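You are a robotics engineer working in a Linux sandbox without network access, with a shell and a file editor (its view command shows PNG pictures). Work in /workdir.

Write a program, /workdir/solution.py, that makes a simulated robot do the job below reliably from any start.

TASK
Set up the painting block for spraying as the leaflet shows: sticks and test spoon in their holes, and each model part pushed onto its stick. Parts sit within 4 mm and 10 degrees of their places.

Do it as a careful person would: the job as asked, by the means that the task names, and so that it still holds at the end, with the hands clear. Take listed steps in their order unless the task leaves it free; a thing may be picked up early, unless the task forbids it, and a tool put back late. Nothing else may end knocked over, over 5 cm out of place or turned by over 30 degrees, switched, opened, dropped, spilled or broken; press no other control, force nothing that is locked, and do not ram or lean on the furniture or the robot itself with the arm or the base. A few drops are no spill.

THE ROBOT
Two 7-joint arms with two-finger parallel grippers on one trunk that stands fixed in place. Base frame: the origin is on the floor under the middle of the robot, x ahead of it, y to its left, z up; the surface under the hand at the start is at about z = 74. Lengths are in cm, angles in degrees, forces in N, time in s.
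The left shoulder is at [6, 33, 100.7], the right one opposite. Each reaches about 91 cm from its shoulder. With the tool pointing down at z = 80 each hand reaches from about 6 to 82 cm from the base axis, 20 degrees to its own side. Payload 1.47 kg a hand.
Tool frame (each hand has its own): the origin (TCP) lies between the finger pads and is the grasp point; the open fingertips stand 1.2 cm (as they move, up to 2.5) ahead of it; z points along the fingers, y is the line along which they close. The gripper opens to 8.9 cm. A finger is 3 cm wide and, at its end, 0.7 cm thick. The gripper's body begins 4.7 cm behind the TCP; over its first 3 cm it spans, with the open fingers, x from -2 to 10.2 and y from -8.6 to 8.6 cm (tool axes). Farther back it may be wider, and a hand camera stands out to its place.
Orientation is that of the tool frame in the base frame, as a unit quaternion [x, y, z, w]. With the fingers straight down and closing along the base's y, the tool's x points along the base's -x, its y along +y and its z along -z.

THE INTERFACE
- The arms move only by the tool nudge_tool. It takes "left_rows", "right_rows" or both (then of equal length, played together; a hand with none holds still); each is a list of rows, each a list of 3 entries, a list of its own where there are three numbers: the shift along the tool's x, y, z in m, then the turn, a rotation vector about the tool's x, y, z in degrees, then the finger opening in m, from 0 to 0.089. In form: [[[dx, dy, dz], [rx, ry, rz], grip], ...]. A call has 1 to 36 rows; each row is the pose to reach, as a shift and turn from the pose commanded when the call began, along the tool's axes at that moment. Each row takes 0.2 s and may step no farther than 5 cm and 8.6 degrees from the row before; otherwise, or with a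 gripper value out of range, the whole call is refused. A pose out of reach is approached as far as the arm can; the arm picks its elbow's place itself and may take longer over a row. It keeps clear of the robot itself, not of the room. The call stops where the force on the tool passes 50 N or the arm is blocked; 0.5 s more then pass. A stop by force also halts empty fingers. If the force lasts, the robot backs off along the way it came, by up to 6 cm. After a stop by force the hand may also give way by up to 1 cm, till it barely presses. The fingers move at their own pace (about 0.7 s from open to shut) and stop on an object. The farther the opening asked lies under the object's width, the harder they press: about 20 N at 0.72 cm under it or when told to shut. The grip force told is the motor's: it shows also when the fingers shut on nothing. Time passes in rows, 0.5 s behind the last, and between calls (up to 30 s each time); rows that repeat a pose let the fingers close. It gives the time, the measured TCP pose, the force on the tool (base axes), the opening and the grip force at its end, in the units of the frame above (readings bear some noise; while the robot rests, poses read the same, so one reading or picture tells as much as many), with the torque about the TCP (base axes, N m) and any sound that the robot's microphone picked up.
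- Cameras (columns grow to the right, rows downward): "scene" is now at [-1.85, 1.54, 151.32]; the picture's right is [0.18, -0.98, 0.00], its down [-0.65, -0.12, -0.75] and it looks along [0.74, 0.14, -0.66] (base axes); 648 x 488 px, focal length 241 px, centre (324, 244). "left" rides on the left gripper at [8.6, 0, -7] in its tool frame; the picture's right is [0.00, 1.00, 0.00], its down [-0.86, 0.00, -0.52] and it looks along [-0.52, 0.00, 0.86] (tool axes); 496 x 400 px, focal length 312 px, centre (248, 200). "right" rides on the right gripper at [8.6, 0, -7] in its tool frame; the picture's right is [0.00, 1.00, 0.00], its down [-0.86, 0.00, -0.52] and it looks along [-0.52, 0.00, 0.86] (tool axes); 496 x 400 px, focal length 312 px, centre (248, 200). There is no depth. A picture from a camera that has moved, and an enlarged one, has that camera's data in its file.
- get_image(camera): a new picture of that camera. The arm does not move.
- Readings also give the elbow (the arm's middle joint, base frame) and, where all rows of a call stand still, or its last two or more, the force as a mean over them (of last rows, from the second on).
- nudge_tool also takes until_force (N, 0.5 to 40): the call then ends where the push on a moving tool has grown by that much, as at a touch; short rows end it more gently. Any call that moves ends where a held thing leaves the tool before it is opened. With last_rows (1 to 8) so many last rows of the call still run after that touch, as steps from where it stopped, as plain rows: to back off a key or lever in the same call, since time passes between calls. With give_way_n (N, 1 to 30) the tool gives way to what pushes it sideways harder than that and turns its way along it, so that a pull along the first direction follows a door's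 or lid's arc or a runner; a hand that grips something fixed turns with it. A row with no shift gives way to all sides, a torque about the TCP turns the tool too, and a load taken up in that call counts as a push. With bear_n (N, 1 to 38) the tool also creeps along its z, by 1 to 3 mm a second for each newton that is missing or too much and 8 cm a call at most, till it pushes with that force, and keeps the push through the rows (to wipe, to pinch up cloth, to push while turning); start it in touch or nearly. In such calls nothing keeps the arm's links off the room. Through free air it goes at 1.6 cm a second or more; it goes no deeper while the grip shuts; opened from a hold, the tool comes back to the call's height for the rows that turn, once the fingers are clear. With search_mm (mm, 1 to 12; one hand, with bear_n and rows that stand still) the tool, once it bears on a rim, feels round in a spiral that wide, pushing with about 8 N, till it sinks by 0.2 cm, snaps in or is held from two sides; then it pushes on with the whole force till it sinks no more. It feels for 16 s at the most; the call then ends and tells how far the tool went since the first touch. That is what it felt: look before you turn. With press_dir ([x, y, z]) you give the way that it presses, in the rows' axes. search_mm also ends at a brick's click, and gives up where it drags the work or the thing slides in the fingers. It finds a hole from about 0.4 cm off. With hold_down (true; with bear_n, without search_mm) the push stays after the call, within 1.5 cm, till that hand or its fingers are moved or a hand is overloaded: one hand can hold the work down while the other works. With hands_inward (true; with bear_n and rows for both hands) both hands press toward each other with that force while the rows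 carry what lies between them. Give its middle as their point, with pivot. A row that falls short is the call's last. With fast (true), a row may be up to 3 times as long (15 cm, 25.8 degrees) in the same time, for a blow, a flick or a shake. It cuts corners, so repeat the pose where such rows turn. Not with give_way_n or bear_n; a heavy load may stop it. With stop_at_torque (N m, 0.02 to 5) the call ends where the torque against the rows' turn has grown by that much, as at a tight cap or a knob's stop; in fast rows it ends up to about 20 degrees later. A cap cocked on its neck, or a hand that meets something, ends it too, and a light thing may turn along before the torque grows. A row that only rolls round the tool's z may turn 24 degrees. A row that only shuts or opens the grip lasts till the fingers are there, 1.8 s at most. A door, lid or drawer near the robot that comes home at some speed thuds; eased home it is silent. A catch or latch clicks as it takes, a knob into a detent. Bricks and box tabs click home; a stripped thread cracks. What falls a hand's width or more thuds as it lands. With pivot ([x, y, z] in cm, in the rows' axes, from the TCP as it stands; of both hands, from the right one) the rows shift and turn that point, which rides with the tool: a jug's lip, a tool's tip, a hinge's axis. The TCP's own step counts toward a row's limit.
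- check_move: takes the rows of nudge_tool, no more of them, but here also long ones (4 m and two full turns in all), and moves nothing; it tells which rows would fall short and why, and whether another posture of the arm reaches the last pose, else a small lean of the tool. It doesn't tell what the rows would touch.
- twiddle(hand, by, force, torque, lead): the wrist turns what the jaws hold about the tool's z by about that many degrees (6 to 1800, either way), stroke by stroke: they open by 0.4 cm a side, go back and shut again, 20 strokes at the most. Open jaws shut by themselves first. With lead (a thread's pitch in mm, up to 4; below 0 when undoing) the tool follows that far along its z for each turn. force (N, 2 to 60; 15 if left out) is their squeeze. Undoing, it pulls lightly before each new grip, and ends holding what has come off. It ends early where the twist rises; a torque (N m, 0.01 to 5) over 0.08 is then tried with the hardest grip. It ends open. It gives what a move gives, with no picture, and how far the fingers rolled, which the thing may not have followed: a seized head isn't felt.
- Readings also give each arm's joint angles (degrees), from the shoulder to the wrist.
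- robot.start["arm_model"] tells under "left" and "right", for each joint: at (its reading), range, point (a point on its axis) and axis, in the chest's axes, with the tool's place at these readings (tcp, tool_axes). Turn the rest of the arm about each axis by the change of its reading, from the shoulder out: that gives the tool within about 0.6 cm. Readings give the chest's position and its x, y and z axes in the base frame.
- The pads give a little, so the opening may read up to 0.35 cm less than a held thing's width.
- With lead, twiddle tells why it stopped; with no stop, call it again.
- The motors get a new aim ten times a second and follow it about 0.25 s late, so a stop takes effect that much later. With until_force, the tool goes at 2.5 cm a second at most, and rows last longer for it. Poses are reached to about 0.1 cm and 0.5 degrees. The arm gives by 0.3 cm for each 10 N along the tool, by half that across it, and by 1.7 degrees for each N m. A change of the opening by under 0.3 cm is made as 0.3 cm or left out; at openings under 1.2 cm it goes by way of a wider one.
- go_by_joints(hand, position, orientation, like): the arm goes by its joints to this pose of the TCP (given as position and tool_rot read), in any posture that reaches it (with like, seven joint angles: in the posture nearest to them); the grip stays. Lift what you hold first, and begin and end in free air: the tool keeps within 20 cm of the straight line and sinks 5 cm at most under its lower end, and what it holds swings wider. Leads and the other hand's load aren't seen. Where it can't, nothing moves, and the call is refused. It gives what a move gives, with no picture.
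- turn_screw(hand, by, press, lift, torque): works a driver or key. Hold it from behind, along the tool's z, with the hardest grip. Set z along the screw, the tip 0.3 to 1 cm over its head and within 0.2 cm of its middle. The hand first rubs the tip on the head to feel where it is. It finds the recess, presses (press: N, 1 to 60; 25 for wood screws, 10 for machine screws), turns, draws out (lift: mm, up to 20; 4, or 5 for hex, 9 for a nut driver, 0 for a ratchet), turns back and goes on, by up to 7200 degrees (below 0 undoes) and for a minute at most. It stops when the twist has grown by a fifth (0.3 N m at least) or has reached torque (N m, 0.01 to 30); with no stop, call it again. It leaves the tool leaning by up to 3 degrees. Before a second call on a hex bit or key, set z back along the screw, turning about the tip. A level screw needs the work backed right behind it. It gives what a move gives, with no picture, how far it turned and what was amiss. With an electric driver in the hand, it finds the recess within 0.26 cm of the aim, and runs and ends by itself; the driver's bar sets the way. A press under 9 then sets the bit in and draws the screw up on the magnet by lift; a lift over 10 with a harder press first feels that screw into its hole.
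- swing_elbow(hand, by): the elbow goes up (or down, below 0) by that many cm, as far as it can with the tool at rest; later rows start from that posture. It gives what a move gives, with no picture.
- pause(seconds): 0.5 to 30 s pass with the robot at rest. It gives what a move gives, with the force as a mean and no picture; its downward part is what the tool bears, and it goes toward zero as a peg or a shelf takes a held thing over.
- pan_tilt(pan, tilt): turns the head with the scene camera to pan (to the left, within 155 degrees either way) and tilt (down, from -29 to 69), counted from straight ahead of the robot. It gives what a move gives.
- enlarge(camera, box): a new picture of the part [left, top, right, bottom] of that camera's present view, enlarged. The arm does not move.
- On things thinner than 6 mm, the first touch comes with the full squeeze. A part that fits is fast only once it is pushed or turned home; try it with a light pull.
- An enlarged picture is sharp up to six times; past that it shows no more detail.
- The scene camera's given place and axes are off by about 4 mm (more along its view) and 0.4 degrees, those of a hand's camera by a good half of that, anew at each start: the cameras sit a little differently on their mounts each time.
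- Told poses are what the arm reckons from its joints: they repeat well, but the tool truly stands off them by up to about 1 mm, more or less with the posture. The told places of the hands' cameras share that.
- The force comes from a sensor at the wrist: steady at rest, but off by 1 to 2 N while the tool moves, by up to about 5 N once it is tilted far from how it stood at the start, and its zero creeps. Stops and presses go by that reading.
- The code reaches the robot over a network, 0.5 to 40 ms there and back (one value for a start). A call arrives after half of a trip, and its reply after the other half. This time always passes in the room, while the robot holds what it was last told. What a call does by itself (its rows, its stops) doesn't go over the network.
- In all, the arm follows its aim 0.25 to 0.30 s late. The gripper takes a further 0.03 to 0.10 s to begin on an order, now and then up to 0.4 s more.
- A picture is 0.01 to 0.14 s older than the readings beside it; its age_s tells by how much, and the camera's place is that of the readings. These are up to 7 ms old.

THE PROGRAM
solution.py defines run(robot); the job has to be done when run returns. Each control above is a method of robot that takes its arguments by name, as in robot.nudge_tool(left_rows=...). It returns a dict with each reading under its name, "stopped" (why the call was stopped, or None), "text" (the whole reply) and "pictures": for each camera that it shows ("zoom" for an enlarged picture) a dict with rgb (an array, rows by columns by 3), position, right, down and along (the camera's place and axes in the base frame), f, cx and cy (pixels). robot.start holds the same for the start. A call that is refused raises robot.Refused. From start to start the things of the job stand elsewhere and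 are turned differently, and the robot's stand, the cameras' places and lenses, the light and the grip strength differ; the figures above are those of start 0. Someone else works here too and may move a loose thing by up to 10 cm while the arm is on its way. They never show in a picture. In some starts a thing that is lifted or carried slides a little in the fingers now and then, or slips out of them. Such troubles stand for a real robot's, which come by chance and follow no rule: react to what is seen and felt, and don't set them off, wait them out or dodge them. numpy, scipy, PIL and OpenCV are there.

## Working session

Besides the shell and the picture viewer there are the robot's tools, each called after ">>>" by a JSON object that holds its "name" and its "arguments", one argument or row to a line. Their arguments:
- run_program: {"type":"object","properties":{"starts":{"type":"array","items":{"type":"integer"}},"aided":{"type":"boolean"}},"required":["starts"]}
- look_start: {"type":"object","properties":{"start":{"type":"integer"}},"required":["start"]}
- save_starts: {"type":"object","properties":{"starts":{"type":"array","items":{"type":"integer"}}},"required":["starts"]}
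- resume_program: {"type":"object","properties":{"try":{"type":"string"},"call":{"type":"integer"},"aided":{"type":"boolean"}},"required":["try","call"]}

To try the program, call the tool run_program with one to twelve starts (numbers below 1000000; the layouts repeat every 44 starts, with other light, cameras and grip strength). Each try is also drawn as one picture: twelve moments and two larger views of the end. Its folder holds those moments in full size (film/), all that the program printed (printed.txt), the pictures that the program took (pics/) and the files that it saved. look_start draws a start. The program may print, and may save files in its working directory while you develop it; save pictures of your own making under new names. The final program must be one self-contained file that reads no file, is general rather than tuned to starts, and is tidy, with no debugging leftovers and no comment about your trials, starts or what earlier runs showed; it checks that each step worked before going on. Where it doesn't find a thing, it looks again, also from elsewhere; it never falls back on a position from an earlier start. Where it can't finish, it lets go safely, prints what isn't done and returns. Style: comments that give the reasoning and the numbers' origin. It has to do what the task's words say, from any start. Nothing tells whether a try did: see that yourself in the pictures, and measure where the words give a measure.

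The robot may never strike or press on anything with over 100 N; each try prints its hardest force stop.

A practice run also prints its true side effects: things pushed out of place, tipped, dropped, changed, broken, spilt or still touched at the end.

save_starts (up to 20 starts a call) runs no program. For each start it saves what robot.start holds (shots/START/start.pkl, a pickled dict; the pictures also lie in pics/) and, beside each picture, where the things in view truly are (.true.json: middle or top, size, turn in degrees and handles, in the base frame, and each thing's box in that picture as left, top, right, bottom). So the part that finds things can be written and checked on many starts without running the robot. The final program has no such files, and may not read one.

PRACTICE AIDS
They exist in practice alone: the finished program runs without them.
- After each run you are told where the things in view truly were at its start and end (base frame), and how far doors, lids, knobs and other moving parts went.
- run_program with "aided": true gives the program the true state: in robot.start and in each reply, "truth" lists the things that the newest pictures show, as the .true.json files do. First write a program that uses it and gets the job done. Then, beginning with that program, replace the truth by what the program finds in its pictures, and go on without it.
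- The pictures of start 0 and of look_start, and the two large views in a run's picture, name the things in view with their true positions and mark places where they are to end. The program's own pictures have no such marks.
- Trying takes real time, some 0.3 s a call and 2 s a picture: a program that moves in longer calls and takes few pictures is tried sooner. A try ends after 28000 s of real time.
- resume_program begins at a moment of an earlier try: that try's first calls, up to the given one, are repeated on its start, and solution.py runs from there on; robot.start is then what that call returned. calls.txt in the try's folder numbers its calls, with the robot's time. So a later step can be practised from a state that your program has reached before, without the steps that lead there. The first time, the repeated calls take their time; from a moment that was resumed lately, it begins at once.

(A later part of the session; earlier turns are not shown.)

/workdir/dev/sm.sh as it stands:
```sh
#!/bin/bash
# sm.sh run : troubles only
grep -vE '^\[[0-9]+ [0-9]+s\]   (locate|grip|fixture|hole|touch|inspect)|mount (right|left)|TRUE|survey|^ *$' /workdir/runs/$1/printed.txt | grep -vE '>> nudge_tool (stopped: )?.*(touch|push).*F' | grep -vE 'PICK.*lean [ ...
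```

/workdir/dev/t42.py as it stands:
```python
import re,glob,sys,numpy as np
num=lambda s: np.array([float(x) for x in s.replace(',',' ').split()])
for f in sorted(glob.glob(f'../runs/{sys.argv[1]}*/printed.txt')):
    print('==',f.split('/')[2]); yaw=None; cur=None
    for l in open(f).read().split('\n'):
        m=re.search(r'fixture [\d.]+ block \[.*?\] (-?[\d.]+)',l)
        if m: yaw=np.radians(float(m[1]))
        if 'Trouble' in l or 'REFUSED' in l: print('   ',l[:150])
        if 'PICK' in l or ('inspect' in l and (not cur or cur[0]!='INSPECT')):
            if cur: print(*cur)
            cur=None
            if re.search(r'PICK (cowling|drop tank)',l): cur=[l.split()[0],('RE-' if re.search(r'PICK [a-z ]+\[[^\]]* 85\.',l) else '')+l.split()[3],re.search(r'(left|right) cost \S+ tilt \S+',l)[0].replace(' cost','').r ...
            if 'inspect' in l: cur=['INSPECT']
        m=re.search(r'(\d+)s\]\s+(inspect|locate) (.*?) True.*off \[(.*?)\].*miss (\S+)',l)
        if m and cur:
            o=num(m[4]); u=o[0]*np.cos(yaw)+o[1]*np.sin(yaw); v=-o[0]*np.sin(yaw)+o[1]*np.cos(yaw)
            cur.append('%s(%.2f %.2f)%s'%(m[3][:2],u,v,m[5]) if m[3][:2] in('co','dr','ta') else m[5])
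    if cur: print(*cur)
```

>>> {"name": "run_program", "arguments": {
  "starts": [39,83,127,171,80,86,71,75],
  "aided": true
}}

```text
start 39: the program ran to its end; ended at 1168 s after 620 calls; force stops 0; side effects: none; picture: runs/037_start39/film.png
truly, at the start (base frame, cm): painting block middle [43.8, 21.0, 75.8], turned -90.0 degrees; short painting stick middle [38.5, 46.8, 78.8], turned -97.0 degrees; model wheel middle [24.8, 27.7, 74.7], turned 134.0 degrees; short painting stick middle [38.1, 42.6, 78.9], turned -97.0 degrees; model spinner middle [28.6, 13.2, 75.4], turned -59.0 degrees; short painting stick middle [37.6, 38.3, 78.9], turned -97.0 degrees; model wheel middle [49.1, -0.3, 74.7], turned 52.0 degrees; short painting stick middle [42.8, 46.3, 78.9], turned -97.0 degrees; model spinner middle [26.2, -6.7, 75.4], turned -165.0 degrees; tall painting stick middle [41.8, 37.7, 80.8], turned -97.0 degrees; primed drop tank middle [44.5, -7.6, 75.1], turned -163.0 degrees; tall painting stick middle [47.0, 45.8, 80.8], turned -97.0 degrees; round cowling middle [54.7, 22.3, 75.1], turned 50.0 degrees; tall painting stick middle [46.5, 41.5, 80.8], turned -97.0 degrees; primed drop tank middle [31.4, 19.7, 75.1], turned -148.0 degrees; tall painting stick middle [46.0, 37.2, 80.8], turned -97.0 degrees
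truly, at the end (base frame, cm): painting block middle [43.8, 21.0, 75.8], turned -90.0 degrees; model wheel middle [40.6, 19.4, 82.8], turned -21.0 degrees; short painting stick middle [40.8, 13.6, 79.0], turned 128.0 degrees; model spinner middle [40.7, 25.3, 83.2], turned -25.0 degrees; model wheel middle [40.9, 31.1, 82.8], turned -168.0 degrees; short painting stick middle [40.8, 31.1, 79.0], turned 139.0 degrees; model spinner middle [40.9, 13.5, 83.2], turned -78.0 degrees; tall painting stick middle [46.7, 19.4, 81.0], turned -90.0 degrees; primed drop tank middle [46.7, 30.9, 86.9], turned -1.0 degrees; tall painting stick middle [46.7, 13.5, 81.0], turned 159.0 degrees; round cowling middle [46.6, 13.5, 86.9], turned -30.0 degrees; tall painting stick middle [46.7, 31.0, 81.0], turned -91.0 degrees; primed drop tank middle [46.6, 19.3, 86.9], turned 0.0 degrees; tall painting stick middle [46.7, 25.3, 81.0], turned 15.0 degrees; round cowling middle [46.6, 25.3, 86.9], turned 162.0 degrees; test spoon middle [43.9, 9.8, 80.5], turned -91.0 degrees
                                                                                                                                                                                                                                                                                                                                                                                                                                                                                                                                                                                                                                                                                                                                                                                                                                                                                                                                                                                                                                                                                                                                                                                                                                                                                                                                                                           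                                                                                                                                                                                                                                                                                                                                                                                                                                                                                                                                                                                                                                                                                                                                                                                                                                                                                                                                                                                                                                                                                                                                                                                   
real 2299 cpu 369 calls 620 pics 195

start 83: the program ran to its end; ended at 1082 s after 556 calls; force stops 0; side effects: none; picture: runs/037_start83/film.png
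truly, at the start (base frame, cm): painting block middle [43.8, 21.0, 75.8], turned -90.0 degrees; short painting stick middle [38.6, 46.8, 78.8], turned -97.0 degrees; model wheel middle [24.8, 27.7, 74.7], turned 134.0 degrees; short painting stick middle [38.1, 42.6, 78.9], turned -97.0 degrees; model spinner middle [28.6, 13.2, 75.4], turned -59.0 degrees; short painting stick middle [37.6, 38.3, 78.9], turned -97.0 degrees; model wheel middle [49.1, -0.3, 74.7], turned 52.0 degrees; short painting stick middle [42.8, 46.3, 78.9], turned -97.0 degrees; model spinner middle [26.2, -6.7, 75.4], turned -165.0 degrees; tall painting stick middle [41.8, 37.7, 80.8], turned -97.0 degrees; primed drop tank middle [44.5, -7.7, 75.1], turned -163.0 degrees; tall painting stick middle [47.1, 45.7, 80.8], turned -97.0 degrees; round cowling middle [54.7, 22.3, 75.1], turned 50.0 degrees; tall painting stick middle [46.6, 41.5, 80.8], turned -97.0 degrees; primed drop tank middle [31.4, 19.7, 75.1], turned -148.0 degrees; tall painting stick middle [46.1, 37.2, 80.8], turned -97.0 degrees
truly, at the end (base frame, cm): painting block middle [43.8, 21.0, 75.8], turned -90.0 degrees; short painting stick middle [40.8, 19.5, 79.0], turned -18.0 degrees; model wheel middle [40.8, 19.6, 82.8], turned -31.0 degrees; short painting stick middle [40.7, 13.5, 79.0], turned 163.0 degrees; model spinner middle [40.6, 13.5, 83.2], turned -21.0 degrees; model wheel middle [41.0, 31.1, 82.8], turned -164.0 degrees; short painting stick middle [40.9, 31.1, 79.0], turned 138.0 degrees; model spinner middle [40.7, 25.3, 83.2], turned 158.0 degrees; tall painting stick middle [46.7, 19.4, 81.0], turned 86.0 degrees; primed drop tank middle [46.6, 31.2, 86.9], turned 0.0 degrees; tall painting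 stick middle [46.8, 13.7, 81.0], turned 160.0 degrees; round cowling middle [46.7, 13.8, 86.9], turned -172.0 degrees; tall painting stick middle [46.7, 31.1, 81.0], turned -81.0 degrees; primed drop tank middle [46.6, 19.5, 86.9], turned 0.0 degrees; tall painting stick middle [46.7, 25.3, 81.0], turned 16.0 degrees; round cowling middle [46.6, 25.4, 86.9], turned -164.0 degrees
                                                                                                                                                                                                                                                                                                                                                                                                                                                                                                                                                                                                                                                                                                                                                                                                                                                                                                                                                                                                                                                                                                                                                                                                                                                                                                                                                                                                                                                                                                                                                                                                                                                                                                                                                                                                                                                                                                                                                                                                                                                                                                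                                                                                                                                                                                                                                                                                                                                                                                                                                                              
real 2133 cpu 333 calls 556 pics 168

start 127: the program ran to its end; ended at 1061 s after 555 calls; force stops 0; side effects: none; picture: runs/037_start127/film.png
truly, at the start (base frame, cm): painting block middle [43.8, 21.0, 75.8], turned -90.0 degrees; short painting stick middle [38.6, 46.8, 78.8], turned -97.0 degrees; model wheel middle [24.8, 27.7, 74.7], turned 134.0 degrees; short painting stick middle [38.1, 42.6, 78.9], turned -97.0 degrees; model spinner middle [28.6, 13.2, 75.4], turned -59.0 degrees; short painting stick middle [37.6, 38.3, 78.9], turned -97.0 degrees; model wheel middle [49.1, -0.3, 74.7], turned 52.0 degrees; short painting stick middle [42.8, 46.3, 78.9], turned -97.0 degrees; model spinner middle [26.2, -6.7, 75.4], turned -165.0 degrees; tall painting stick middle [41.8, 37.7, 80.8], turned -97.0 degrees; primed drop tank middle [44.5, -7.7, 75.1], turned -163.0 degrees; tall painting stick middle [47.1, 45.7, 80.8], turned -97.0 degrees; round cowling middle [54.7, 22.3, 75.1], turned 50.0 degrees; tall painting stick middle [46.6, 41.5, 80.8], turned -97.0 degrees; primed drop tank middle [31.4, 19.7, 75.1], turned -148.0 degrees; tall painting stick middle [46.1, 37.2, 80.8], turned -97.0 degrees
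truly, at the end (base frame, cm): painting block middle [43.8, 21.0, 75.8], turned -90.0 degrees; short painting stick middle [40.7, 19.5, 79.0], turned -9.0 degrees; model wheel middle [40.7, 19.5, 82.8], turned -14.0 degrees; short painting stick middle [40.7, 13.6, 79.0], turned 160.0 degrees; model spinner middle [40.7, 13.5, 83.2], turned -20.0 degrees; model wheel middle [40.7, 30.9, 82.8], turned -166.0 degrees; short painting stick middle [40.7, 30.9, 79.0], turned 139.0 degrees; model spinner middle [40.6, 25.3, 83.2], turned -135.0 degrees; tall painting stick middle [46.7, 19.5, 81.0], turned -90.0 degrees; primed drop tank middle [46.6, 31.2, 86.9], turned 0.0 degrees; tall painting stick middle [46.8, 13.5, 81.0], turned 161.0 degrees; round cowling middle [46.9, 13.5, 86.9], turned -33.0 degrees; tall painting stick middle [46.7, 31.1, 81.0], turned -92.0 degrees; primed drop tank middle [46.6, 19.6, 86.9], turned 0.0 degrees; tall painting stick middle [46.7, 25.3, 81.0], turned 19.0 degrees; round cowling middle [46.6, 25.4, 86.9], turned 169.0 degrees
                                                                                                                                                                                                                                                                                                                                                                                                                                                                                                                                                                                                                                                                                                                                                                                                                                                                                                                                                                                                                                                                                                                                                                                                                                                                                                                                                                 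                                                                                                                                                                                                                                                                                                                                                                                                                                                                                                                                                                                                                                                                                                                                                                                                                                                                                                                                                                                                                                                                                                                                                                                             
real 2152 cpu 329 calls 555 pics 166

start 171: the program ran to its end; ended at 1113 s after 566 calls; force stops 0; side effects: none; picture: runs/037_start171/film.png
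truly, at the start (base frame, cm): painting block middle [43.8, 21.0, 75.8], turned -90.0 degrees; short painting stick middle [38.5, 46.8, 78.8], turned -97.0 degrees; model wheel middle [24.8, 27.7, 74.7], turned 134.0 degrees; short painting stick middle [38.1, 42.6, 78.9], turned -97.0 degrees; model spinner middle [28.6, 13.2, 75.4], turned -59.0 degrees; short painting stick middle [37.6, 38.3, 78.9], turned -97.0 degrees; model wheel middle [49.1, -0.3, 74.7], turned 52.0 degrees; short painting stick middle [42.8, 46.3, 78.9], turned -97.0 degrees; model spinner middle [26.2, -6.7, 75.4], turned -165.0 degrees; tall painting stick middle [41.8, 37.7, 80.8], turned -97.0 degrees; primed drop tank middle [44.5, -7.6, 75.1], turned -163.0 degrees; tall painting stick middle [47.0, 45.8, 80.8], turned -97.0 degrees; round cowling middle [54.7, 22.3, 75.1], turned 50.0 degrees; tall painting stick middle [46.5, 41.5, 80.8], turned -97.0 degrees; primed drop tank middle [31.4, 19.7, 75.1], turned -148.0 degrees; tall painting stick middle [46.0, 37.2, 80.8], turned -97.0 degrees
truly, at the end (base frame, cm): painting block middle [43.8, 21.0, 75.8], turned -90.0 degrees; short painting stick middle [40.7, 19.4, 79.0], turned -18.0 degrees; model wheel middle [40.7, 19.3, 82.8], turned -16.0 degrees; short painting stick middle [40.9, 13.6, 79.0], turned 163.0 degrees; model spinner middle [41.0, 13.6, 83.2], turned -19.0 degrees; model wheel middle [40.8, 31.1, 82.8], turned -167.0 degrees; short painting stick middle [40.8, 31.1, 79.0], turned 138.0 degrees; model spinner middle [40.7, 25.4, 83.2], turned -40.0 degrees; tall painting stick middle [46.7, 19.4, 81.0], turned 89.0 degrees; primed drop tank middle [46.6, 31.2, 86.9], turned 0.0 degrees; tall painting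 stick middle [46.9, 13.7, 81.0], turned 160.0 degrees; round cowling middle [47.0, 13.7, 86.9], turned -10.0 degrees; tall painting stick middle [46.7, 31.1, 81.0], turned -91.0 degrees; primed drop tank middle [46.7, 19.4, 86.9], turned 0.0 degrees; tall painting stick middle [46.9, 25.3, 81.0], turned 18.0 degrees; round cowling middle [47.0, 25.3, 86.9], turned -156.0 degrees
                                                                                                                                                                                                                                                                                                                                                                                                                                                                                                                                                                                                                                                                                                                                                                                                                                                                                                                                                                                                                                                                                                                                                                                                                                                                                                                                                                                                                                                                                                                                                                                                                                                                                                                                                                                                                                                                                                                                                                                                                                                                                                 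                                                                                                                                                                                                                                                                                                                                                                                                                                                             
real 2186 cpu 335 calls 566 pics 169

start 80: the program ran to its end; ended at 953 s after 535 calls; force stops 0; side effects: none; picture: runs/037_start80/film.png
truly, at the start (base frame, cm): painting block middle [51.4, 21.0, 75.8], turned -92.0 degrees; short painting stick middle [48.1, 47.9, 78.8], turned -90.0 degrees; model wheel middle [54.4, 1.7, 74.7], turned 5.0 degrees; short painting stick middle [48.1, 43.7, 78.9], turned -90.0 degrees; model spinner middle [39.7, 15.6, 75.4], turned 23.0 degrees; short painting stick middle [48.1, 39.4, 78.9], turned -90.0 degrees; model wheel middle [59.3, -3.8, 74.7], turned -179.0 degrees; short painting stick middle [52.4, 48.0, 78.9], turned -90.0 degrees; model spinner middle [63.6, 25.9, 75.4], turned 173.0 degrees; tall painting stick middle [52.4, 39.3, 80.8], turned -90.0 degrees; primed drop tank middle [45.7, 1.7, 75.1], turned 175.0 degrees; tall painting stick middle [56.7, 47.9, 80.8], turned -90.0 degrees; round cowling middle [36.2, 21.4, 75.1], turned 64.0 degrees; tall painting stick middle [56.7, 43.6, 80.8], turned -90.0 degrees; primed drop tank middle [48.5, -8.1, 75.1], turned 162.0 degrees; tall painting stick middle [56.7, 39.3, 80.8], turned -90.0 degrees
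truly, at the end (base frame, cm): painting block middle [51.4, 21.0, 75.8], turned -92.0 degrees; short painting stick middle [48.3, 19.4, 79.0], turned -43.0 degrees; model wheel middle [48.5, 30.9, 82.8], turned 103.0 degrees; short painting stick middle [48.5, 25.2, 79.0], turned -180.0 degrees; model spinner middle [48.5, 25.1, 83.2], turned 146.0 degrees; short painting stick middle [48.6, 31.0, 79.0], turned 178.0 degrees; model wheel middle [48.2, 19.3, 82.8], turned -39.0 degrees; short painting stick middle [48.1, 13.6, 79.0], turned -169.0 degrees; model spinner middle [48.1, 13.5, 83.2], turned -121.0 degrees; tall painting stick middle [54.2, 19.2, 81.0], turned -91.0 degrees; primed drop tank middle [54.5, 30.8, 86.9], turned -2.0 degrees; tall painting stick middle [54.1, 13.4, 81.0], turned 158.0 degrees; round cowling middle [54.1, 13.3, 86.9], turned -147.0 degrees; tall painting stick middle [54.5, 30.8, 81.0], turned -93.0 degrees; primed drop tank middle [54.1, 19.2, 86.9], turned -1.0 degrees; tall painting stick middle [54.6, 25.0, 81.0], turned 16.0 degrees
                                                                                                                                                                                                                                                                                                                                                                                                                                                                                                                                                                                                                                                                                                                                                                                                                                                                                                                                                                                                                                                                                                                                                                                                                                                                                                                                                     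                                                                                                                                                                                                                                                                                                                                                                                                                                                                                                                                                                                                                                                                                                                                                                                                                                                                                                                                                                                                                                                                                                                                                                                                         
real 1986 cpu 285 calls 535 pics 168

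start 86: the program ran to its end; ended at 1028 s after 575 calls; force stops 0; side effects: none; picture: runs/037_start86/film.png
truly, at the start (base frame, cm): painting block middle [53.8, 21.0, 75.8], turned -90.0 degrees; short painting stick middle [48.0, 47.3, 78.8], turned -88.0 degrees; model wheel middle [43.0, 30.4, 74.7], turned 131.0 degrees; short painting stick middle [48.2, 43.0, 78.9], turned -88.0 degrees; model spinner middle [63.3, 5.6, 75.4], turned -135.0 degrees; short painting stick middle [48.3, 38.7, 78.9], turned -88.0 degrees; model wheel middle [42.5, 37.1, 74.7], turned 30.0 degrees; short painting stick middle [52.3, 47.5, 78.9], turned -88.0 degrees; model spinner middle [45.3, 25.0, 75.4], turned 92.0 degrees; tall painting stick middle [52.6, 38.8, 80.8], turned -88.0 degrees; primed drop tank middle [65.6, 31.2, 75.1], turned -99.0 degrees; tall painting stick middle [56.6, 47.5, 80.8], turned -88.0 degrees; round cowling middle [42.0, 19.2, 75.1], turned 170.0 degrees; tall painting stick middle [56.7, 43.2, 80.8], turned -88.0 degrees; primed drop tank middle [52.8, -0.1, 75.1], turned 15.0 degrees; tall painting stick middle [56.9, 39.0, 80.8], turned -88.0 degrees
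truly, at the end (base frame, cm): painting block middle [53.8, 21.0, 75.8], turned -90.0 degrees; short painting stick middle [50.7, 19.5, 79.0], turned -42.0 degrees; model wheel middle [50.6, 19.5, 82.8], turned 88.0 degrees; short painting stick middle [50.7, 25.2, 79.0], turned -180.0 degrees; model spinner middle [50.7, 25.1, 83.2], turned -115.0 degrees; short painting stick middle [50.7, 31.1, 79.0], turned -179.0 degrees; model wheel middle [50.7, 31.1, 82.8], turned 19.0 degrees; short painting stick middle [50.8, 13.7, 79.0], turned -170.0 degrees; model spinner middle [50.8, 13.8, 83.2], turned 83.0 degrees; tall painting stick middle [56.7, 19.5, 81.0], turned -88.0 degrees; primed drop tank middle [56.6, 19.6, 86.9], turned 0.0 degrees; tall painting stick middle [56.8, 13.7, 81.0], turned 160.0 degrees; round cowling middle [56.9, 13.9, 86.9], turned -131.0 degrees; tall painting stick middle [56.7, 30.9, 81.0], turned -89.0 degrees; primed drop tank middle [56.6, 30.8, 86.9], turned 0.0 degrees; tall painting stick middle [56.9, 25.1, 81.0], turned 16.0 degrees
                                                                                                                                                                                                                                                                                                                                                                                                                                                                                                                                                                                                                                                                                                                                                                                                                                                                                                                                                                                                                                                                                                                                                                                                                                                                                                                                                         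                                                                                                                                                                                                                                                                                                                                                                                                                                                                                                                                                                                                                                                                                                                                                                                                                                                                                                                                                                                                                                                                                                                                                                                                     
real 2006 cpu 297 calls 575 pics 177

start 71: the program ran to its end; ended at 969 s after 516 calls; force stops 0; side effects: none; picture: runs/037_start71/film.png
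truly, at the start (base frame, cm): painting block middle [53.3, 19.0, 75.8], turned -91.0 degrees; short painting stick middle [36.8, 45.6, 78.8], turned -95.0 degrees; model wheel middle [39.5, 18.2, 74.7], turned 8.0 degrees; short painting stick middle [36.4, 41.3, 78.9], turned -95.0 degrees; model spinner middle [63.3, 18.2, 75.4], turned 36.0 degrees; short painting stick middle [36.0, 37.1, 78.9], turned -95.0 degrees; model wheel middle [36.5, 0.4, 74.7], turned 25.0 degrees; short painting stick middle [41.1, 45.2, 78.9], turned -95.0 degrees; model spinner middle [75.8, 1.3, 75.4], turned 161.0 degrees; tall painting stick middle [40.2, 36.6, 80.8], turned -95.0 degrees; primed drop tank middle [41.0, 8.7, 75.1], turned 102.0 degrees; tall painting stick middle [45.3, 44.7, 80.8], turned -95.0 degrees; round cowling middle [56.3, -3.5, 75.1], turned 151.0 degrees; tall painting stick middle [44.9, 40.5, 80.8], turned -95.0 degrees; primed drop tank middle [49.6, -7.8, 75.1], turned -108.0 degrees; tall painting stick middle [44.5, 36.2, 80.8], turned -95.0 degrees
truly, at the end (base frame, cm): painting block middle [53.3, 19.0, 75.8], turned -91.0 degrees; short painting stick middle [50.3, 17.5, 79.0], turned -19.0 degrees; model wheel middle [50.4, 17.5, 82.8], turned 58.0 degrees; short painting stick middle [50.1, 11.6, 79.0], turned 115.0 degrees; model spinner middle [50.3, 23.3, 83.2], turned 56.0 degrees; short painting stick middle [50.3, 23.2, 79.0], turned 177.0 degrees; model wheel middle [50.5, 29.1, 82.8], turned -24.0 degrees; short painting stick middle [50.5, 29.0, 79.0], turned 159.0 degrees; model spinner middle [50.0, 11.5, 83.2], turned 77.0 degrees; tall painting stick middle [56.1, 11.6, 81.0], turned -91.0 degrees; primed drop tank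 middle [56.0, 17.5, 86.9], turned -1.0 degrees; tall painting stick middle [56.1, 17.4, 81.0], turned 18.0 degrees; round cowling middle [56.0, 11.6, 86.9], turned -178.0 degrees; tall painting stick middle [56.3, 29.0, 81.0], turned -92.0 degrees; primed drop tank middle [56.2, 29.1, 86.9], turned -1.0 degrees; tall painting stick middle [56.4, 23.0, 81.0], turned 18.0 degrees
                                                                                                                                                                                                                                                                                                                                                                                                                                                                                                                                                                                                                                                                                                                                                                                                                                                                                                                                                                                                                                                                                                                                                                                                                                                                                                                                                                                                                                                                                                                                                                                                                                                                                                                                                                                                                                                                                                                                                                                                                                                                                                  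                                                                                                                                                                                                                                                                                                                                                                                                                                                            
real 1959 cpu 281 calls 516 pics 153

start 75: the program ran to its end; ended at 1130 s after 632 calls; force stops 0; side effects: none; picture: runs/037_start75/film.png
truly, at the start (base frame, cm): painting block middle [56.5, 18.6, 75.8], turned -89.0 degrees; short painting stick middle [50.5, 44.3, 78.8], turned -75.0 degrees; model wheel middle [41.5, -2.7, 74.7], turned 41.0 degrees; short painting stick middle [51.6, 40.2, 78.9], turned -75.0 degrees; model spinner middle [45.6, 13.4, 75.4], turned 130.0 degrees; short painting stick middle [52.7, 36.0, 78.9], turned -75.0 degrees; model wheel middle [41.4, 31.8, 74.7], turned -58.0 degrees; short painting stick middle [54.7, 45.5, 78.9], turned -75.0 degrees; model spinner middle [37.1, 25.5, 75.4], turned -166.0 degrees; tall painting stick middle [56.9, 37.0, 80.8], turned -75.0 degrees; primed drop tank middle [53.5, -1.0, 75.1], turned 42.0 degrees; tall painting stick middle [58.8, 46.4, 80.8], turned -75.0 degrees; round cowling middle [46.0, 19.8, 75.1], turned -21.0 degrees; tall painting stick middle [59.9, 42.3, 80.8], turned -75.0 degrees; primed drop tank middle [35.9, 12.2, 75.1], turned -30.0 degrees; tall painting stick middle [61.0, 38.1, 80.8], turned -75.0 degrees
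truly, at the end (base frame, cm): painting block middle [56.5, 18.6, 75.8], turned -89.0 degrees; short painting stick middle [53.5, 17.0, 79.0], turned -40.0 degrees; model wheel middle [53.4, 28.6, 82.8], turned -164.0 degrees; short painting stick middle [53.3, 22.8, 79.0], turned -178.0 degrees; model spinner middle [53.3, 22.9, 83.2], turned -99.0 degrees; short painting stick middle [53.4, 28.6, 79.0], turned -168.0 degrees; model wheel middle [53.5, 17.1, 82.8], turned -75.0 degrees; short painting stick middle [53.7, 11.2, 79.0], turned -169.0 degrees; model spinner middle [53.7, 11.2, 83.2], turned -126.0 degrees; tall painting stick middle [59.4, 17.1, 81.0], turned -95.0 degrees; primed drop tank middle [59.1, 28.7, 86.9], turned 1.0 degrees; tall painting stick middle [59.7, 11.2, 81.0], turned 162.0 degrees; round cowling middle [59.6, 22.8, 86.9], turned 161.0 degrees; tall painting stick middle [59.2, 28.7, 81.0], turned -90.0 degrees; primed drop tank middle [59.4, 17.2, 86.9], turned 1.0 degrees; tall painting stick middle [59.5, 22.8, 81.0], turned 19.0 degrees
                                                                                                                                                                                                                                                                                                                                                                                                                                                                                                                                                                                                                                                                                                                                                                                                                                                                                                                                                                                                                                                                                                                                                                                                                                                                                                                                                      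                                                                                                                                                                                                                                                                                                                                                                                                                                                                                                                                                                                                                                                                                                                                                                                                                                                                                                                                                                                                                                                                                                                                                                                                        
real 2282 cpu 353 calls 632 pics 206
```

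```bash
cd /workdir/dev; for s in 39 83 127 171 80 86 71 75; do echo == $s; ./sm.sh 037_start$s 190; done; echo; cat a.txt
```

```text
== 39
[32 66s] PICK cowling [54.56 22.32 74. ] lean 0 left cost 0.8 tilt -5 w 3.8 -> ('TABLE', ([38.8, 0.2, 74. ]), 0) cpu 37
[456 853s] >> nudge_tool heard: thud | stopped in row 7 (left hand): the held thing left the tool; the commanded pose is now the measured one F [-0.2, 0.1, -0.4] w 0.0
[456 855s] Trouble: the wheel has left the fingers.
[461 864s] SEEK wheel
[473 891s] EXAMINE wheel [52.83 -4.55 74.73] -> [52.92 -4.54 74.72] up [ 0. -0. 1.] ['0.61', '0.71', '0.77'] err [-0.08 0.06 0.03] tilt 0.0/0
[509 958s] Trouble: the spinner is not where it should be.
[515 970s] SEEK spinner
[526 992s] EXAMINE spinner [ 31.27 -12.88 75.4 ] -> [ 31.34 -12.88 75.36] up [-0. -0. 1.] ['0.85', '0.85', '0.87'] err [ 0.04 0.02 -0.04] tilt 0.0/0
[580 1077s] PICK spinner [ 31.34 -12.88 74. ] lean 0 right cost 9.1 tilt 5 w 2.6 -> ('block', 'spinner 2') cpu 347
[620 1168s] Everything is in its place.
real 2299 cpu 369 calls 620 pics 195
== 83
[32 66s] PICK cowling [54.67 22.28 74. ] lean 0 left cost 0.8 tilt 0 w 3.8 -> ('TABLE', ([38.78, 0.13, 74. ]), 0) cpu 37
[38 104s] Trouble: the cowling is not where it should be.
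[43 111s] SEEK cowling
[55 135s] EXAMINE cowling [56.42 28.67 75.15] -> [56.49 28.65 75.1 ] up [-0. -0. 1.] ['0.79', '0.73', '0.76'] err [-0.01 -0.05 -0. ] tilt 0.0/0
[55 135s] PICK cowling [56.49 28.65 74. ] lean 0 left cost 3.7 tilt -0 w 3.8 -> ('TABLE', ([38.78, 0.13, 74. ]), 0) cpu 62
[556 1082s] Everything is in its place.
real 2133 cpu 333 calls 556 pics 168
== 127
[32 67s] PICK cowling [54.59 22.43 74. ] lean 0 left cost 0.8 tilt -5 w 3.8 -> ('TABLE', ([38.7, 0.4, 74. ]), 0) cpu 36
[531 996s] PICK cowling [46.74 13.93 85.74] lean 2 left cost 0.0 tilt -1 w 3.8 -> ('TABLE', ([46.74, 13.93, 85.74]), 2) cpu 312
[555 1061s] Everything is in its place.
real 2152 cpu 329 calls 555 pics 166
== 171
[32 67s] PICK cowling [54.67 22.39 74. ] lean 0 left cost 0.7 tilt -5 w 3.8 -> ('TABLE', ([38.8, 0.2, 74. ]), 0) cpu 38
[485 935s] Trouble: the spinner is not where it should be.
[490 944s] SEEK spinner
[500 966s] EXAMINE spinner [25.87 21.98 75.4 ] -> [25.86 22.01 75.24] up [ 0. -0. 1.] ['0.83', '0.67', '0.73'] err [ 0.06 0.01 -0.16] tilt 0.0/0
[541 1045s] PICK cowling [46.72 24.99 85.76] lean 1 left cost 0.2 tilt 1 w 3.8 -> ('TABLE', ([46.72, 24.99, 85.76]), 1) cpu 318
[566 1113s] Everything is in its place.
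real 2186 cpu 335 calls 566 pics 169
== 80
[511 884s] PICK cowling [54.19 24.95 85.74] lean 1 left cost 0.0 tilt 1 w 3.8 -> ('TABLE', ([54.19, 24.95, 85.74]), 1) cpu 269
[535 953s] Everything is in its place.
real 1986 cpu 285 calls 535 pics 168
== 86
[198 352s] PICK drop tank [65.41 31.24 74. ] lean 0 left cost 9.2 tilt 24 w 2.3 -> ('block', 'drop tank 2') cpu 109
[500 871s] PICK cowling [56.54 25.53 85.8 ] lean 1 left cost 0.0 tilt -1 w 3.8 -> ('TABLE', ([56.54, 25.53, 85.8 ]), 1) cpu 258
[515 904s] PICK cowling [56.5 13.96 85.79] lean 1 left cost 0.1 tilt 6 w 3.8 -> ('TABLE', ([56.5 , 13.96, 85.79]), 1) cpu 260
[537 942s] PICK cowling [56.45 25.19 85.79] lean 2 left cost 0.1 tilt 0 w 3.8 -> ('TABLE', ([56.45, 25.19, 85.79]), 2) cpu 278
[552 977s] PICK cowling [56.49 25.42 85.76] lean 2 left cost 0.1 tilt -1 w 3.8 -> ('TABLE', ([56.49, 25.42, 85.76]), 2) cpu 281
[575 1028s] Everything is in its place.
real 2006 cpu 297 calls 575 pics 177
== 71
[32 69s] PICK spinner [63.32 18.12 74. ] lean 0 left cost 0.6 tilt -5 w 2.6 -> ('TABLE', ([45.9, 0.2, 74. ]), 0) cpu 39
[516 969s] Everything is in its place.
real 1959 cpu 281 calls 516 pics 153
== 75
[176 311s] Trouble: the cowling is not where it should be.
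[181 318s] SEEK cowling
[192 341s] EXAMINE cowling [38.94 15.13 75.15] -> [38.92 15.09 75.16] up [0. 0. 1.] ['0.81', '0.72', '0.76'] err [ 0.02 -0.01 0.06] tilt 0.0/0
[295 507s] PICK cowling [81.4 -3.05 74. ] lean 0 right cost 14.4 tilt 32 w 3.8 -> ('block', 'cowling 2') cpu 175
[573 993s] PICK cowling [59.23 23.08 85.78] lean 1 left cost 0.0 tilt 0 w 3.8 -> ('TABLE', ([59.23, 23.08, 85.78]), 1) cpu 309
[587 1023s] PICK cowling [59.46 11.46 85.8 ] lean 2 left cost 0.2 tilt -3 w 3.8 -> ('TABLE', ([59.46, 11.46, 85.8 ]), 2) cpu 312
[609 1057s] PICK drop tank [59.39 16.93 85.74] lean 4 left cost 5.0 tilt 1 w 2.3 -> ('TABLE', ([59.39, 16.93, 85.74]), 4) cpu 332
[632 1130s] Everything is in its place.
real 2282 cpu 353 calls 632 pics 206

1 blk [48. 20.] 104 | t67 
2 blk [39. 16.] 61 | t121 
3 blk [42. 15.] 31 | t128 
4 blk [47. 19.] -2 | t122 
5 blk [50. 20.] -164 | t108 
6 blk [48. 21.] 14 | t121 
7 blk [55. 15.] 116 | t118 
8 blk [44. 22.] -46 | t149 
9 blk [45. 10.] 119 | t101 
10 blk [51. 17.] 91 | t166 
11 blk [43. 21.] -81 | t255 
```

```bash
cd /workdir/dev; python3 t42.py 037 | cut -c1-200
```

```text
== 037_start127
[32 cowling left 0.8 -5
[153 drop left 0.7 5 ta(0.11 -0.09)0.35 ta(0.07 -0.13)0.38 ta(0.11 -0.08)0.35 ta(0.11 -0.05)0.31 dr(-0.15 -0.10)0.45
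[192 cowling left 0.2 10 ta(0.10 0.04)0.26 ta(0.06 0.05)0.20 co(-0.17 -0.19)0.63
[219 drop right 1.4 10 ta(0.05 -0.13)0.35 ta(0.08 -0.11)0.34 dr(-0.15 -0.19)0.60
[247 cowling right 0.0 -0 ta(0.00 -0.01)0.03 ta(0.00 -0.06)0.15 co(-0.24 -0.11)0.65
INSPECT dr(-0.11 -0.19)0.56 co(-0.17 -0.20)0.66 dr(-0.22 -0.18)0.71 co(-0.29 -0.12)0.79 0.29 0.51 0.39 0.45 0.28
[531 RE-cowling left 0.0 -1 co(-0.27 -0.12)0.75 co(-0.25 -0.09)0.66 co(0.13 0.07)0.38
INSPECT dr(-0.14 -0.19)0.60 co(-0.18 -0.21)0.69 dr(-0.23 -0.19)0.75 co(0.09 0.07)0.28 0.28 0.50 0.41 0.45 0.29
== 037_start171
[32 cowling left 0.7 -5
[156 drop left 0.6 5 ta(0.03 -0.02)0.09 ta(0.02 -0.05)0.13 dr(-0.12 -0.17)0.52
[182 cowling left 0.2 -10 ta(0.11 0.08)0.33 ta(0.11 0.11)0.39 co(0.15 -0.19)0.61
[207 drop right 1.6 10 ta(0.10 -0.12)0.39 ta(0.09 -0.10)0.34 dr(-0.03 -0.04)0.25
[235 cowling right 0.1 -0 ta(-0.01 -0.11)0.28 ta(-0.02 -0.10)0.25 co(-0.09 0.14)0.41
    [485 935s] Trouble: the spinner is not where it should be.
INSPECT dr(-0.14 -0.21)0.62 co(0.25 -0.17)0.75 dr(0.03 -0.09)0.28 co(-0.11 0.15)0.48 0.28 0.23 0.35 0.34 0.47
[541 RE-cowling left 0.2 1 co(0.17 -0.19)0.63 co(0.17 -0.22)0.68 co(-0.09 0.19)0.54
INSPECT dr(-0.12 -0.21)0.61 co(0.00 0.20)0.52 dr(0.04 -0.10)0.29 co(-0.12 0.16)0.50 0.29 0.19 0.34 0.35 0.47
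== 037_start39
[32 cowling left 0.8 -5
[153 drop left 0.6 5 ta(-0.00 -0.02)0.04 ta(-0.01 -0.04)0.10 ta(-0.01 -0.01)0.04 ta(-0.05 -0.10)0.28 ta(-0.01 -0.01)0.04 ta(-0.05 -0.05)0.18 dr(0.09 0.06)0.26
[205 cowling left 0.2 -10 ta(0.13 0.03)0.32 ta(0.17 0.02)0.44 co(-0.10 -0.21)0.57
[230 drop right 1.5 10 ta(-0.02 -0.04)0.10 ta(-0.06 -0.10)0.28 ta(-0.02 0.02)0.08 ta(0.02 -0.10)0.25 ta(-0.02 -0.02)0.08 ta(-0.08 0.07)0.27 dr(0.06 -0.25)0.64
[284 cowling right 0.0 -0 ta(-0.03 0.02)0.09 ta(-0.04 0.03)0.13 co(0.12 -0.16)0.50
    [456 855s] Trouble: the wheel has left the fingers.
    [509 958s] Trouble: the spinner is not where it should be.
INSPECT dr(0.15 -0.15)0.53 co(-0.09 -0.21)0.56 dr(0.09 -0.19)0.54 co(0.13 -0.19)0.58 0.28 0.34 0.23 0.35 0.31
== 037_start71
[153 drop left 0.4 -5 ta(0.00 -0.01)0.05 ta(0.03 -0.04)0.12 dr(-0.12 -0.10)0.39
[181 cowling left 0.1 5 ta(-0.08 -0.11)0.34 ta(-0.05 -0.12)0.32 co(0.15 0.13)0.50
[206 drop left 3.0 10 ta(-0.00 0.02)0.05 ta(0.01 0.07)0.19 dr(-0.09 -0.08)0.32
[232 cowling left 0.0 -0 ta(0.01 0.01)0.03 ta(0.04 0.03)0.13 co(-0.08 -0.12)0.35
INSPECT dr(-0.16 -0.20)0.65 co(0.16 0.13)0.53 dr(-0.14 -0.25)0.72 co(-0.15 -0.20)0.63 0.32 0.37 0.16 0.54 0.39
== 037_start75
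[132 drop left 0.6 0 ta(0.15 0.10)0.45 ta(0.13 0.05)0.36 ta(0.12 0.03)0.32 ta(0.10 0.01)0.26 dr(-0.01 -0.10)0.28
    [176 311s] Trouble: the cowling is not where it should be.
[171 cowling left 0.3 0
[192 cowling left 0.6 -10 ta(-0.02 0.02)0.07 ta(-0.01 0.02)0.05 co(-0.17 -0.20)0.66
[218 drop left 0.6 5 ta(0.02 -0.00)0.06 ta(0.01 -0.01)0.04 ta(-0.00 -0.06)0.14 ta(-0.02 -0.05)0.14 ta(-0.03 -0.08)0.21 ta(-0.04 0.00)0.11 ta(-0.02 -0.10)0.25 ta(-0.05 -0.13)0.34 ta(-0.04 -0.10)0.26 ta
[295 cowling right 14.4 32 ta(-0.11 0.01)0.28 ta(-0.13 0.00)0.33 co(-0.23 -0.09)0.62
INSPECT dr(-0.06 -0.22)0.58 co(-0.18 -0.24)0.76 dr(0.15 -0.23)0.69 co(-0.28 -0.13)0.79 0.24 0.36 0.42 0.33 0.43
[573 RE-cowling left 0.0 0 co(-0.18 -0.23)0.72 co(-0.19 -0.24)0.78 co(0.05 0.18)0.46
[587 RE-cowling left 0.2 -3 co(-0.26 -0.11)0.70 co(-0.26 -0.10)0.69 co(0.05 0.14)0.37
INSPECT dr(-0.06 -0.23)0.59 co(0.09 0.16)0.46 dr(0.19 -0.24)0.75 co(0.01 0.12)0.33 0.25 0.36 0.42 0.33 0.43
[609 RE-drop left 5.0 1 dr(0.20 -0.24)0.77 dr(0.21 -0.21)0.74 dr(-0.12 -0.17)0.52
INSPECT dr(-0.06 -0.22)0.58 co(0.10 0.16)0.48 dr(-0.11 -0.19)0.56 co(0.01 0.12)0.33 0.23 0.37 0.42 0.33 0.43
== 037_start80
[134 drop left 2.1 16 ta(-0.01 0.02)0.06 ta(-0.01 -0.00)0.03 ta(-0.01 0.06)0.15 ta(-0.01 0.04)0.11 dr(0.04 -0.10)0.29
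[173 cowling left 0.3 5 ta(-0.05 0.02)0.15 ta(-0.11 -0.00)0.29 ta(-0.07 -0.01)0.17 ta(-0.11 -0.01)0.28 co(0.13 -0.19)0.56
[211 drop right 4.7 16 ta(-0.01 -0.02)0.04 ta(-0.01 -0.11)0.28 dr(0.07 -0.08)0.27
[241 cowling right 0.0 0 ta(-0.00 0.02)0.05 ta(-0.03 0.01)0.09 co(0.17 -0.07)0.45
INSPECT dr(0.16 -0.19)0.64 co(0.19 -0.26)0.82 dr(0.12 -0.17)0.52 co(0.14 -0.10)0.43 0.28 0.55 0.40 0.50 0.28
[511 RE-cowling left 0.0 1 co(0.15 -0.24)0.70 co(0.14 -0.20)0.59 co(0.16 0.19)0.61
INSPECT dr(0.17 -0.19)0.66 co(0.22 0.15)0.65 dr(0.12 -0.19)0.56 co(0.14 -0.10)0.43 0.30 0.57 0.41 0.50 0.30
== 037_start83
    [38 104s] Trouble: the cowling is not where it should be.
[32 cowling left 0.8 0
[55 cowling left 3.7 -0
[178 drop left 0.7 5 ta(0.14 -0.10)0.43 ta(0.14 -0.09)0.41 dr(-0.08 -0.15)0.43
[204 cowling left 0.3 -10 ta(0.13 0.07)0.36 ta(0.19 0.06)0.51 co(-0.17 -0.17)0.60
[229 drop right 1.6 10 ta(0.11 -0.00)0.29 ta(0.18 -0.04)0.46 ta(0.11 0.01)0.28 ta(0.10 0.00)0.25 dr(-0.01 -0.14)0.35
[271 cowling right 0.0 -0 ta(-0.15 -0.02)0.37 ta(-0.13 -0.01)0.33 co(-0.22 -0.03)0.56
INSPECT dr(-0.14 -0.24)0.71 co(-0.20 -0.19)0.69 dr(-0.09 -0.22)0.59 co(-0.26 -0.07)0.67 0.36 0.47 0.45 0.43 0.46
== 037_start86
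[134 drop left 0.4 0 ta(-0.03 -0.01)0.08 ta(-0.03 -0.08)0.21 ta(-0.03 -0.02)0.09 ta(-0.06 -0.02)0.16 dr(0.10 -0.01)0.26
[172 cowling left 0.0 0 ta(0.02 0.02)0.08 ta(0.06 0.02)0.15 co(-0.16 -0.15)0.54
[198 drop left 9.2 24 ta(0.03 -0.01)0.08 ta(0.06 0.06)0.21 dr(-0.10 -0.08)0.32
[224 cowling left 0.0 5 ta(-0.13 0.04)0.35 ta(-0.15 0.03)0.39 co(-0.22 -0.12)0.63
INSPECT dr(0.21 -0.19)0.71 co(-0.24 -0.19)0.77 dr(-0.14 -0.19)0.59 co(-0.30 -0.20)0.90 0.39 0.37 0.38 0.36 0.44
[500 RE-cowling left 0.0 -1 co(-0.26 -0.18)0.79 co(-0.24 -0.10)0.64 co(0.06 -0.29)0.74
[515 RE-cowling left 0.1 6 co(-0.27 -0.20)0.84 co(-0.23 -0.16)0.71 co(-0.20 0.09)0.56
INSPECT dr(0.22 -0.19)0.72 co(0.09 -0.29)0.77 dr(-0.14 -0.18)0.57 co(-0.27 0.08)0.70 0.29 0.38 0.38 0.35 0.41
[537 RE-cowling left 0.1 0 co(0.05 -0.30)0.75 co(0.06 -0.30)0.77 co(-0.16 -0.26)0.76
[552 RE-cowling left 0.1 -1 co(-0.12 -0.25)0.70 co(-0.15 -0.25)0.72 co(0.18 0.16)0.61
INSPECT dr(0.23 -0.19)0.75 co(0.20 0.16)0.63 dr(-0.14 -0.19)0.59 co(-0.28 0.08)0.74 0.31 0.37 0.41 0.36 0.42
```

```bash
cd /workdir; awk -F'[[ ]' '$2>=218 && $2<=296' runs/037_start75/printed.txt | sed -e 's/  */ /g' | grep -v fixture | cut -c1-190; echo; awk -F'[[ ]' '$2>=153 && $2<=205' runs/037_start39/printed.txt | sed -e 's/  */ /g' | grep -v fixture| cut -c1-190
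```

```text
[218 401s] locate cowling True 0.78 err [0. 0.04 0.02] tilt 1.4/1 off [-0.2 0.17 0.01] miss 0.66
[218 401s] PICK drop tank [35.95 12.28 74. ] lean 0 left cost 0.6 tilt 5 w 2.3 -> ('block', 'drop tank 2') cpu 126
[220 406s] locate drop tank True 0.82 err [ 0.07 -0.02 -0. ] tilt 0.0/0 yaw 0.0
[223 408s] locate drop tank True 0.78 err [ 0.06 -0.05 -0.02] tilt 0.0/0 yaw 0.0
[230 418s] locate tall stick True 0.68 err [0.04 0.01 0.04] tilt 0.2/0 off [ 0. -0.02 -0. ] miss 0.06
[231 418s] grip 0.70 w 2.32 d [0.01 0.06 0.03] [0.02 0.71 0.08] err [ 0.03 -0.07 -0.08] tilt 0.8/0 yaw -0.1
[234 421s] locate tall stick True 0.74 err [0.02 0.02 0.04] tilt 0.1/0 off [-0.01 -0.01 -0. ] miss 0.04
[235 421s] grip 0.66 w 2.32 d [0.05 0.02 0.05] [-0.01 0.19 -0.1 ] err [ 0.1 -0.09 0. ] tilt 0.5/1 yaw -0.2
[236 425s] touch False left [-0.02 0.03 -0.13] load z 87.85
[237 427s] touch True left [ 0.07 -0.03 2.29] load z 87.20
[240 431s] grip 0.70 w 2.32 d [-0.09 0.02 -0. ] [-0. -0.4 0.08] err [ 0.01 -0.04 -0.01] tilt 0.6/1 yaw -0.1
[243 433s] locate tall stick True 0.67 err [-0.02 -0.09 0.05] tilt 0.3/0 off [-0.06 -0. 0. ] miss 0.14
[244 433s] grip 0.71 w 2.32 d [ 0. -0.01 0.03] [ 0. -0.09 -0.08] err [ 0.03 -0.01 -0.02] tilt 0.0/0 yaw -0.2
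[247 438s] locate tall stick True 0.75 err [-0.02 -0.07 0.05] tilt 0.5/0 off [-0.05 0.02 -0. ] miss 0.14
[248 438s] grip 0.66 w 2.32 d [ 0.06 -0.02 0.1 ] [ 0.02 0.81 -0.04] err [ 0.12 -0.02 0.03] tilt 0.9/0 yaw -0.2
[249 442s] touch False left [-0.03 -0.01 -0.16] load z 87.84
[250 444s] touch True left [0.12 0.02 2.23] load z 87.16
[253 448s] grip 0.69 w 2.32 d [-0.01 -0.03 0.01] [-0.01 -0.48 0.02] err [ 0.09 -0.03 -0.05] tilt 0.7/1 yaw -0.2
[256 452s] locate tall stick True 0.65 err [ 0.03 -0.07 0.06] tilt 0.7/1 off [-0.08 0.03 -0. ] miss 0.21
[257 452s] grip 0.72 w 2.32 d [-0.02 0.06 0.03] [-0.03 -0.23 0.1 ] err [ 0.03 -0.05 -0. ] tilt 0.2/1 yaw 0.0
[260 456s] locate tall stick True 0.70 err [ 0.1 -0.06 0.06] tilt 0.4/1 off [-0. 0.04 -0. ] miss 0.11
[261 456s] grip 0.64 w 2.32 d [ 0.02 -0.05 0.07] [-0.07 0.15 -0.05] err [ 0.1 -0.03 -0.01] tilt 0.3/1 yaw -0.5
[262 461s] touch False left [-0.05 -0.02 -0.04] load z 87.97
[263 463s] touch True left [0.14 0.03 2.23] load z 87.17
[266 467s] grip 0.68 w 2.32 d [0.03 0.01 0.03] [0.01 0.12 0.01] err [ 0.12 -0.05 -0.03] tilt 0.1/1 yaw -0.1
[269 470s] locate tall stick True 0.66 err [ 0.05 -0.08 0.04] tilt 0.7/1 off [-0.1 0.02 0. ] miss 0.25
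[270 470s] grip 0.73 w 2.32 d [-0.03 0.04 0.03] [-0.02 -0.14 -0.01] err [ 0.03 -0.08 -0.07] tilt 0.2/1 yaw -0.1
[273 474s] locate tall stick True 0.71 err [ 0.02 -0.05 0.04] tilt 1.1/1 off [-0.13 0.05 0. ] miss 0.34
[274 474s] grip 0.66 w 2.32 d [ 0.03 -0.06 0.08] [-0.04 0.24 -0.01] err [ 0.08 -0.04 0.02] tilt 0.4/1 yaw -0.1
[275 478s] touch False left [ 0.03 0.04 -0.07] load z 87.92
[276 481s] touch True left [ 0.05 -0.06 2.28] load z 87.20
[279 484s] grip 0.70 w 2.32 d [-0.03 0.03 0.01] [ 0.04 -0.27 -0.01] err [ 0.08 -0.09 -0.08] tilt 0.2/1 yaw -0.1
[282 487s] locate tall stick True 0.68 err [ 0.07 -0.06 0.05] tilt 0.8/1 off [-0.1 0.04 0. ] miss 0.26
[283 487s] grip 0.72 w 2.32 d [0.04 0.03 0.04] [-0.01 -0.12 0.06] err [ 0.01 -0.05 -0.02] tilt 0.5/1 yaw -0.2
[286 492s] locate tall stick True 0.72 err [ 0.04 -0.03 0.05] tilt 1.2/1 off [-0.13 0.07 0. ] miss 0.36
[287 492s] grip 0.67 w 2.32 d [-0.11 0.01 0. ] [-0.02 -0.32 0.01] err [-0.07 -0. -0.12] tilt 0.2/0 yaw -0.2
[288 496s] touch False left [ 0.07 -0.04 0.01] load z 88.01
[289 500s] touch True left [ 0.05 -0.03 0.8 ] load z 85.73
[290 502s] touch False left [-0.11 0.08 0.01] load z 85.74
[291 503s] touch False left [ 0.02 -0.03 0.02] load z 85.75
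[295 507s] locate drop tank True 0.82 err [-0.01 -0.04 -0.06] tilt 2.0/2 yaw -0.3 off [-0.07 -0.04 0.01] -0.1 miss 0.22
[295 507s] PICK cowling [81.4 -3.05 74. ] lean 0 right cost 14.4 tilt 32 w 3.8 -> ('block', 'cowling 2') cpu 175

[153 302s] locate tall stick True 0.78 err [-0.09 -0. 0.03] tilt 0.5/0 off [-0.02 -0.02 -0.01] miss 0.08
[153 302s] PICK drop tank [44.34 -7.6 74. ] lean 0 left cost 0.6 tilt 5 w 2.3 -> ('block', 'drop tank 1') cpu 94
[155 307s] locate drop tank True 0.80 err [-0.15 0. -0.01] tilt 0.0/0 yaw 0.0
[158 310s] locate drop tank True 0.78 err [-0.19 -0.04 -0.03] tilt 0.0/0 yaw 0.1
[166 323s] locate tall stick True 0.67 err [-0.11 0.03 0.05] tilt 0.4/0 off [-0.02 -0. 0. ] miss 0.04
[167 323s] grip 0.70 w 2.31 d [-0.12 0.07 0.01] [-0.06 0.37 -0.18] err [ 0.05 -0.05 -0.05] tilt 0.4/1 yaw 0.4
[170 327s] locate tall stick True 0.75 err [-0.13 0.05 0.05] tilt 0.3/0 off [-0.04 0.01 -0. ] miss 0.10
[171 327s] grip 0.65 w 2.31 d [-0.04 0. 0.01] [-0.08 -0.36 0.14] err [0.02 0.04 0. ] tilt 0.2/1 yaw 0.4
[172 331s] touch False left [-0.02 -0. -0. ] load z 87.99
[173 333s] touch True left [ 0.06 -0. 2.32] load z 87.24
[176 337s] grip 0.68 w 2.31 d [0.08 0.01 0.03] [-0.02 0.51 -0.18] err [ 0.07 0.04 -0.04] tilt 0.3/1 yaw -0.3
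[179 341s] locate tall stick True 0.67 err [-0.09 0.02 0.04] tilt 0.4/0 off [-0.01 0.01 0. ] miss 0.04
[180 341s] grip 0.70 w 2.31 d [-0.02 0.03 0.02] [-0.01 -0.4 0.2 ] err [ 0.01 -0.03 -0.01] tilt 0.5/1 yaw -0.4
[183 345s] locate tall stick True 0.73 err [-0.18 0.05 0.04] tilt 0.8/0 off [-0.1 0.05 0. ] miss 0.28
[184 345s] grip 0.67 w 2.31 d [-0.14 -0.09 -0.01] [-0.14 -0.42 -0.19] err [-0.09 0.02 -0.06] tilt 0.4/0 yaw -0.3
[185 350s] touch False left [-0.08 0.06 0.03] load z 88.02
[186 352s] touch True left [0.01 0.04 2.36] load z 87.28
[189 356s] grip 0.70 w 2.31 d [0.11 0.05 0.03] [-0.02 0.09 0.21] err [-0.05 -0.02 -0.07] tilt 0.3/0 yaw 0.0
[192 359s] locate tall stick True 0.68 err [-0.11 -0.01 0.04] tilt 0.4/0 off [-0.01 0.01 0. ] miss 0.04
[193 359s] grip 0.71 w 2.31 d [-0.01 0.06 0.02] [-0.04 0.12 -0.08] err [-0.07 -0. -0.1 ] tilt 0.2/0 yaw 0.1
[196 363s] locate tall stick True 0.74 err [-0.15 0.04 0.04] tilt 0.4/0 off [-0.05 0.05 0. ] miss 0.18
[197 363s] grip 0.68 w 2.31 d [-0.02 -0.06 0.01] [-0.04 -0.24 0.02] err [-0.02 -0. -0.09] tilt 0.6/1 yaw 0.1
[198 367s] touch False left [-0.01 0. -0.01] load z 87.98
[199 371s] touch True left [ 0.06 -0.02 0.82] load z 85.74
[200 373s] touch False left [-0.15 0.02 -0.02] load z 85.72
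[201 374s] touch False left [0.03 0.05 0.01] load z 85.75
[205 378s] locate drop tank True 0.80 err [-0.04 0. -0.06] tilt 1.8/2 yaw -0.4 off [ 0.06 -0.09 0.02] -0.5 miss 0.26
[205 378s] PICK cowling [64.82 -6.49 74. ] lean 0 left cost 0.2 tilt -10 w 3.8 -> ('block', 'cowling 1') cpu 118
```

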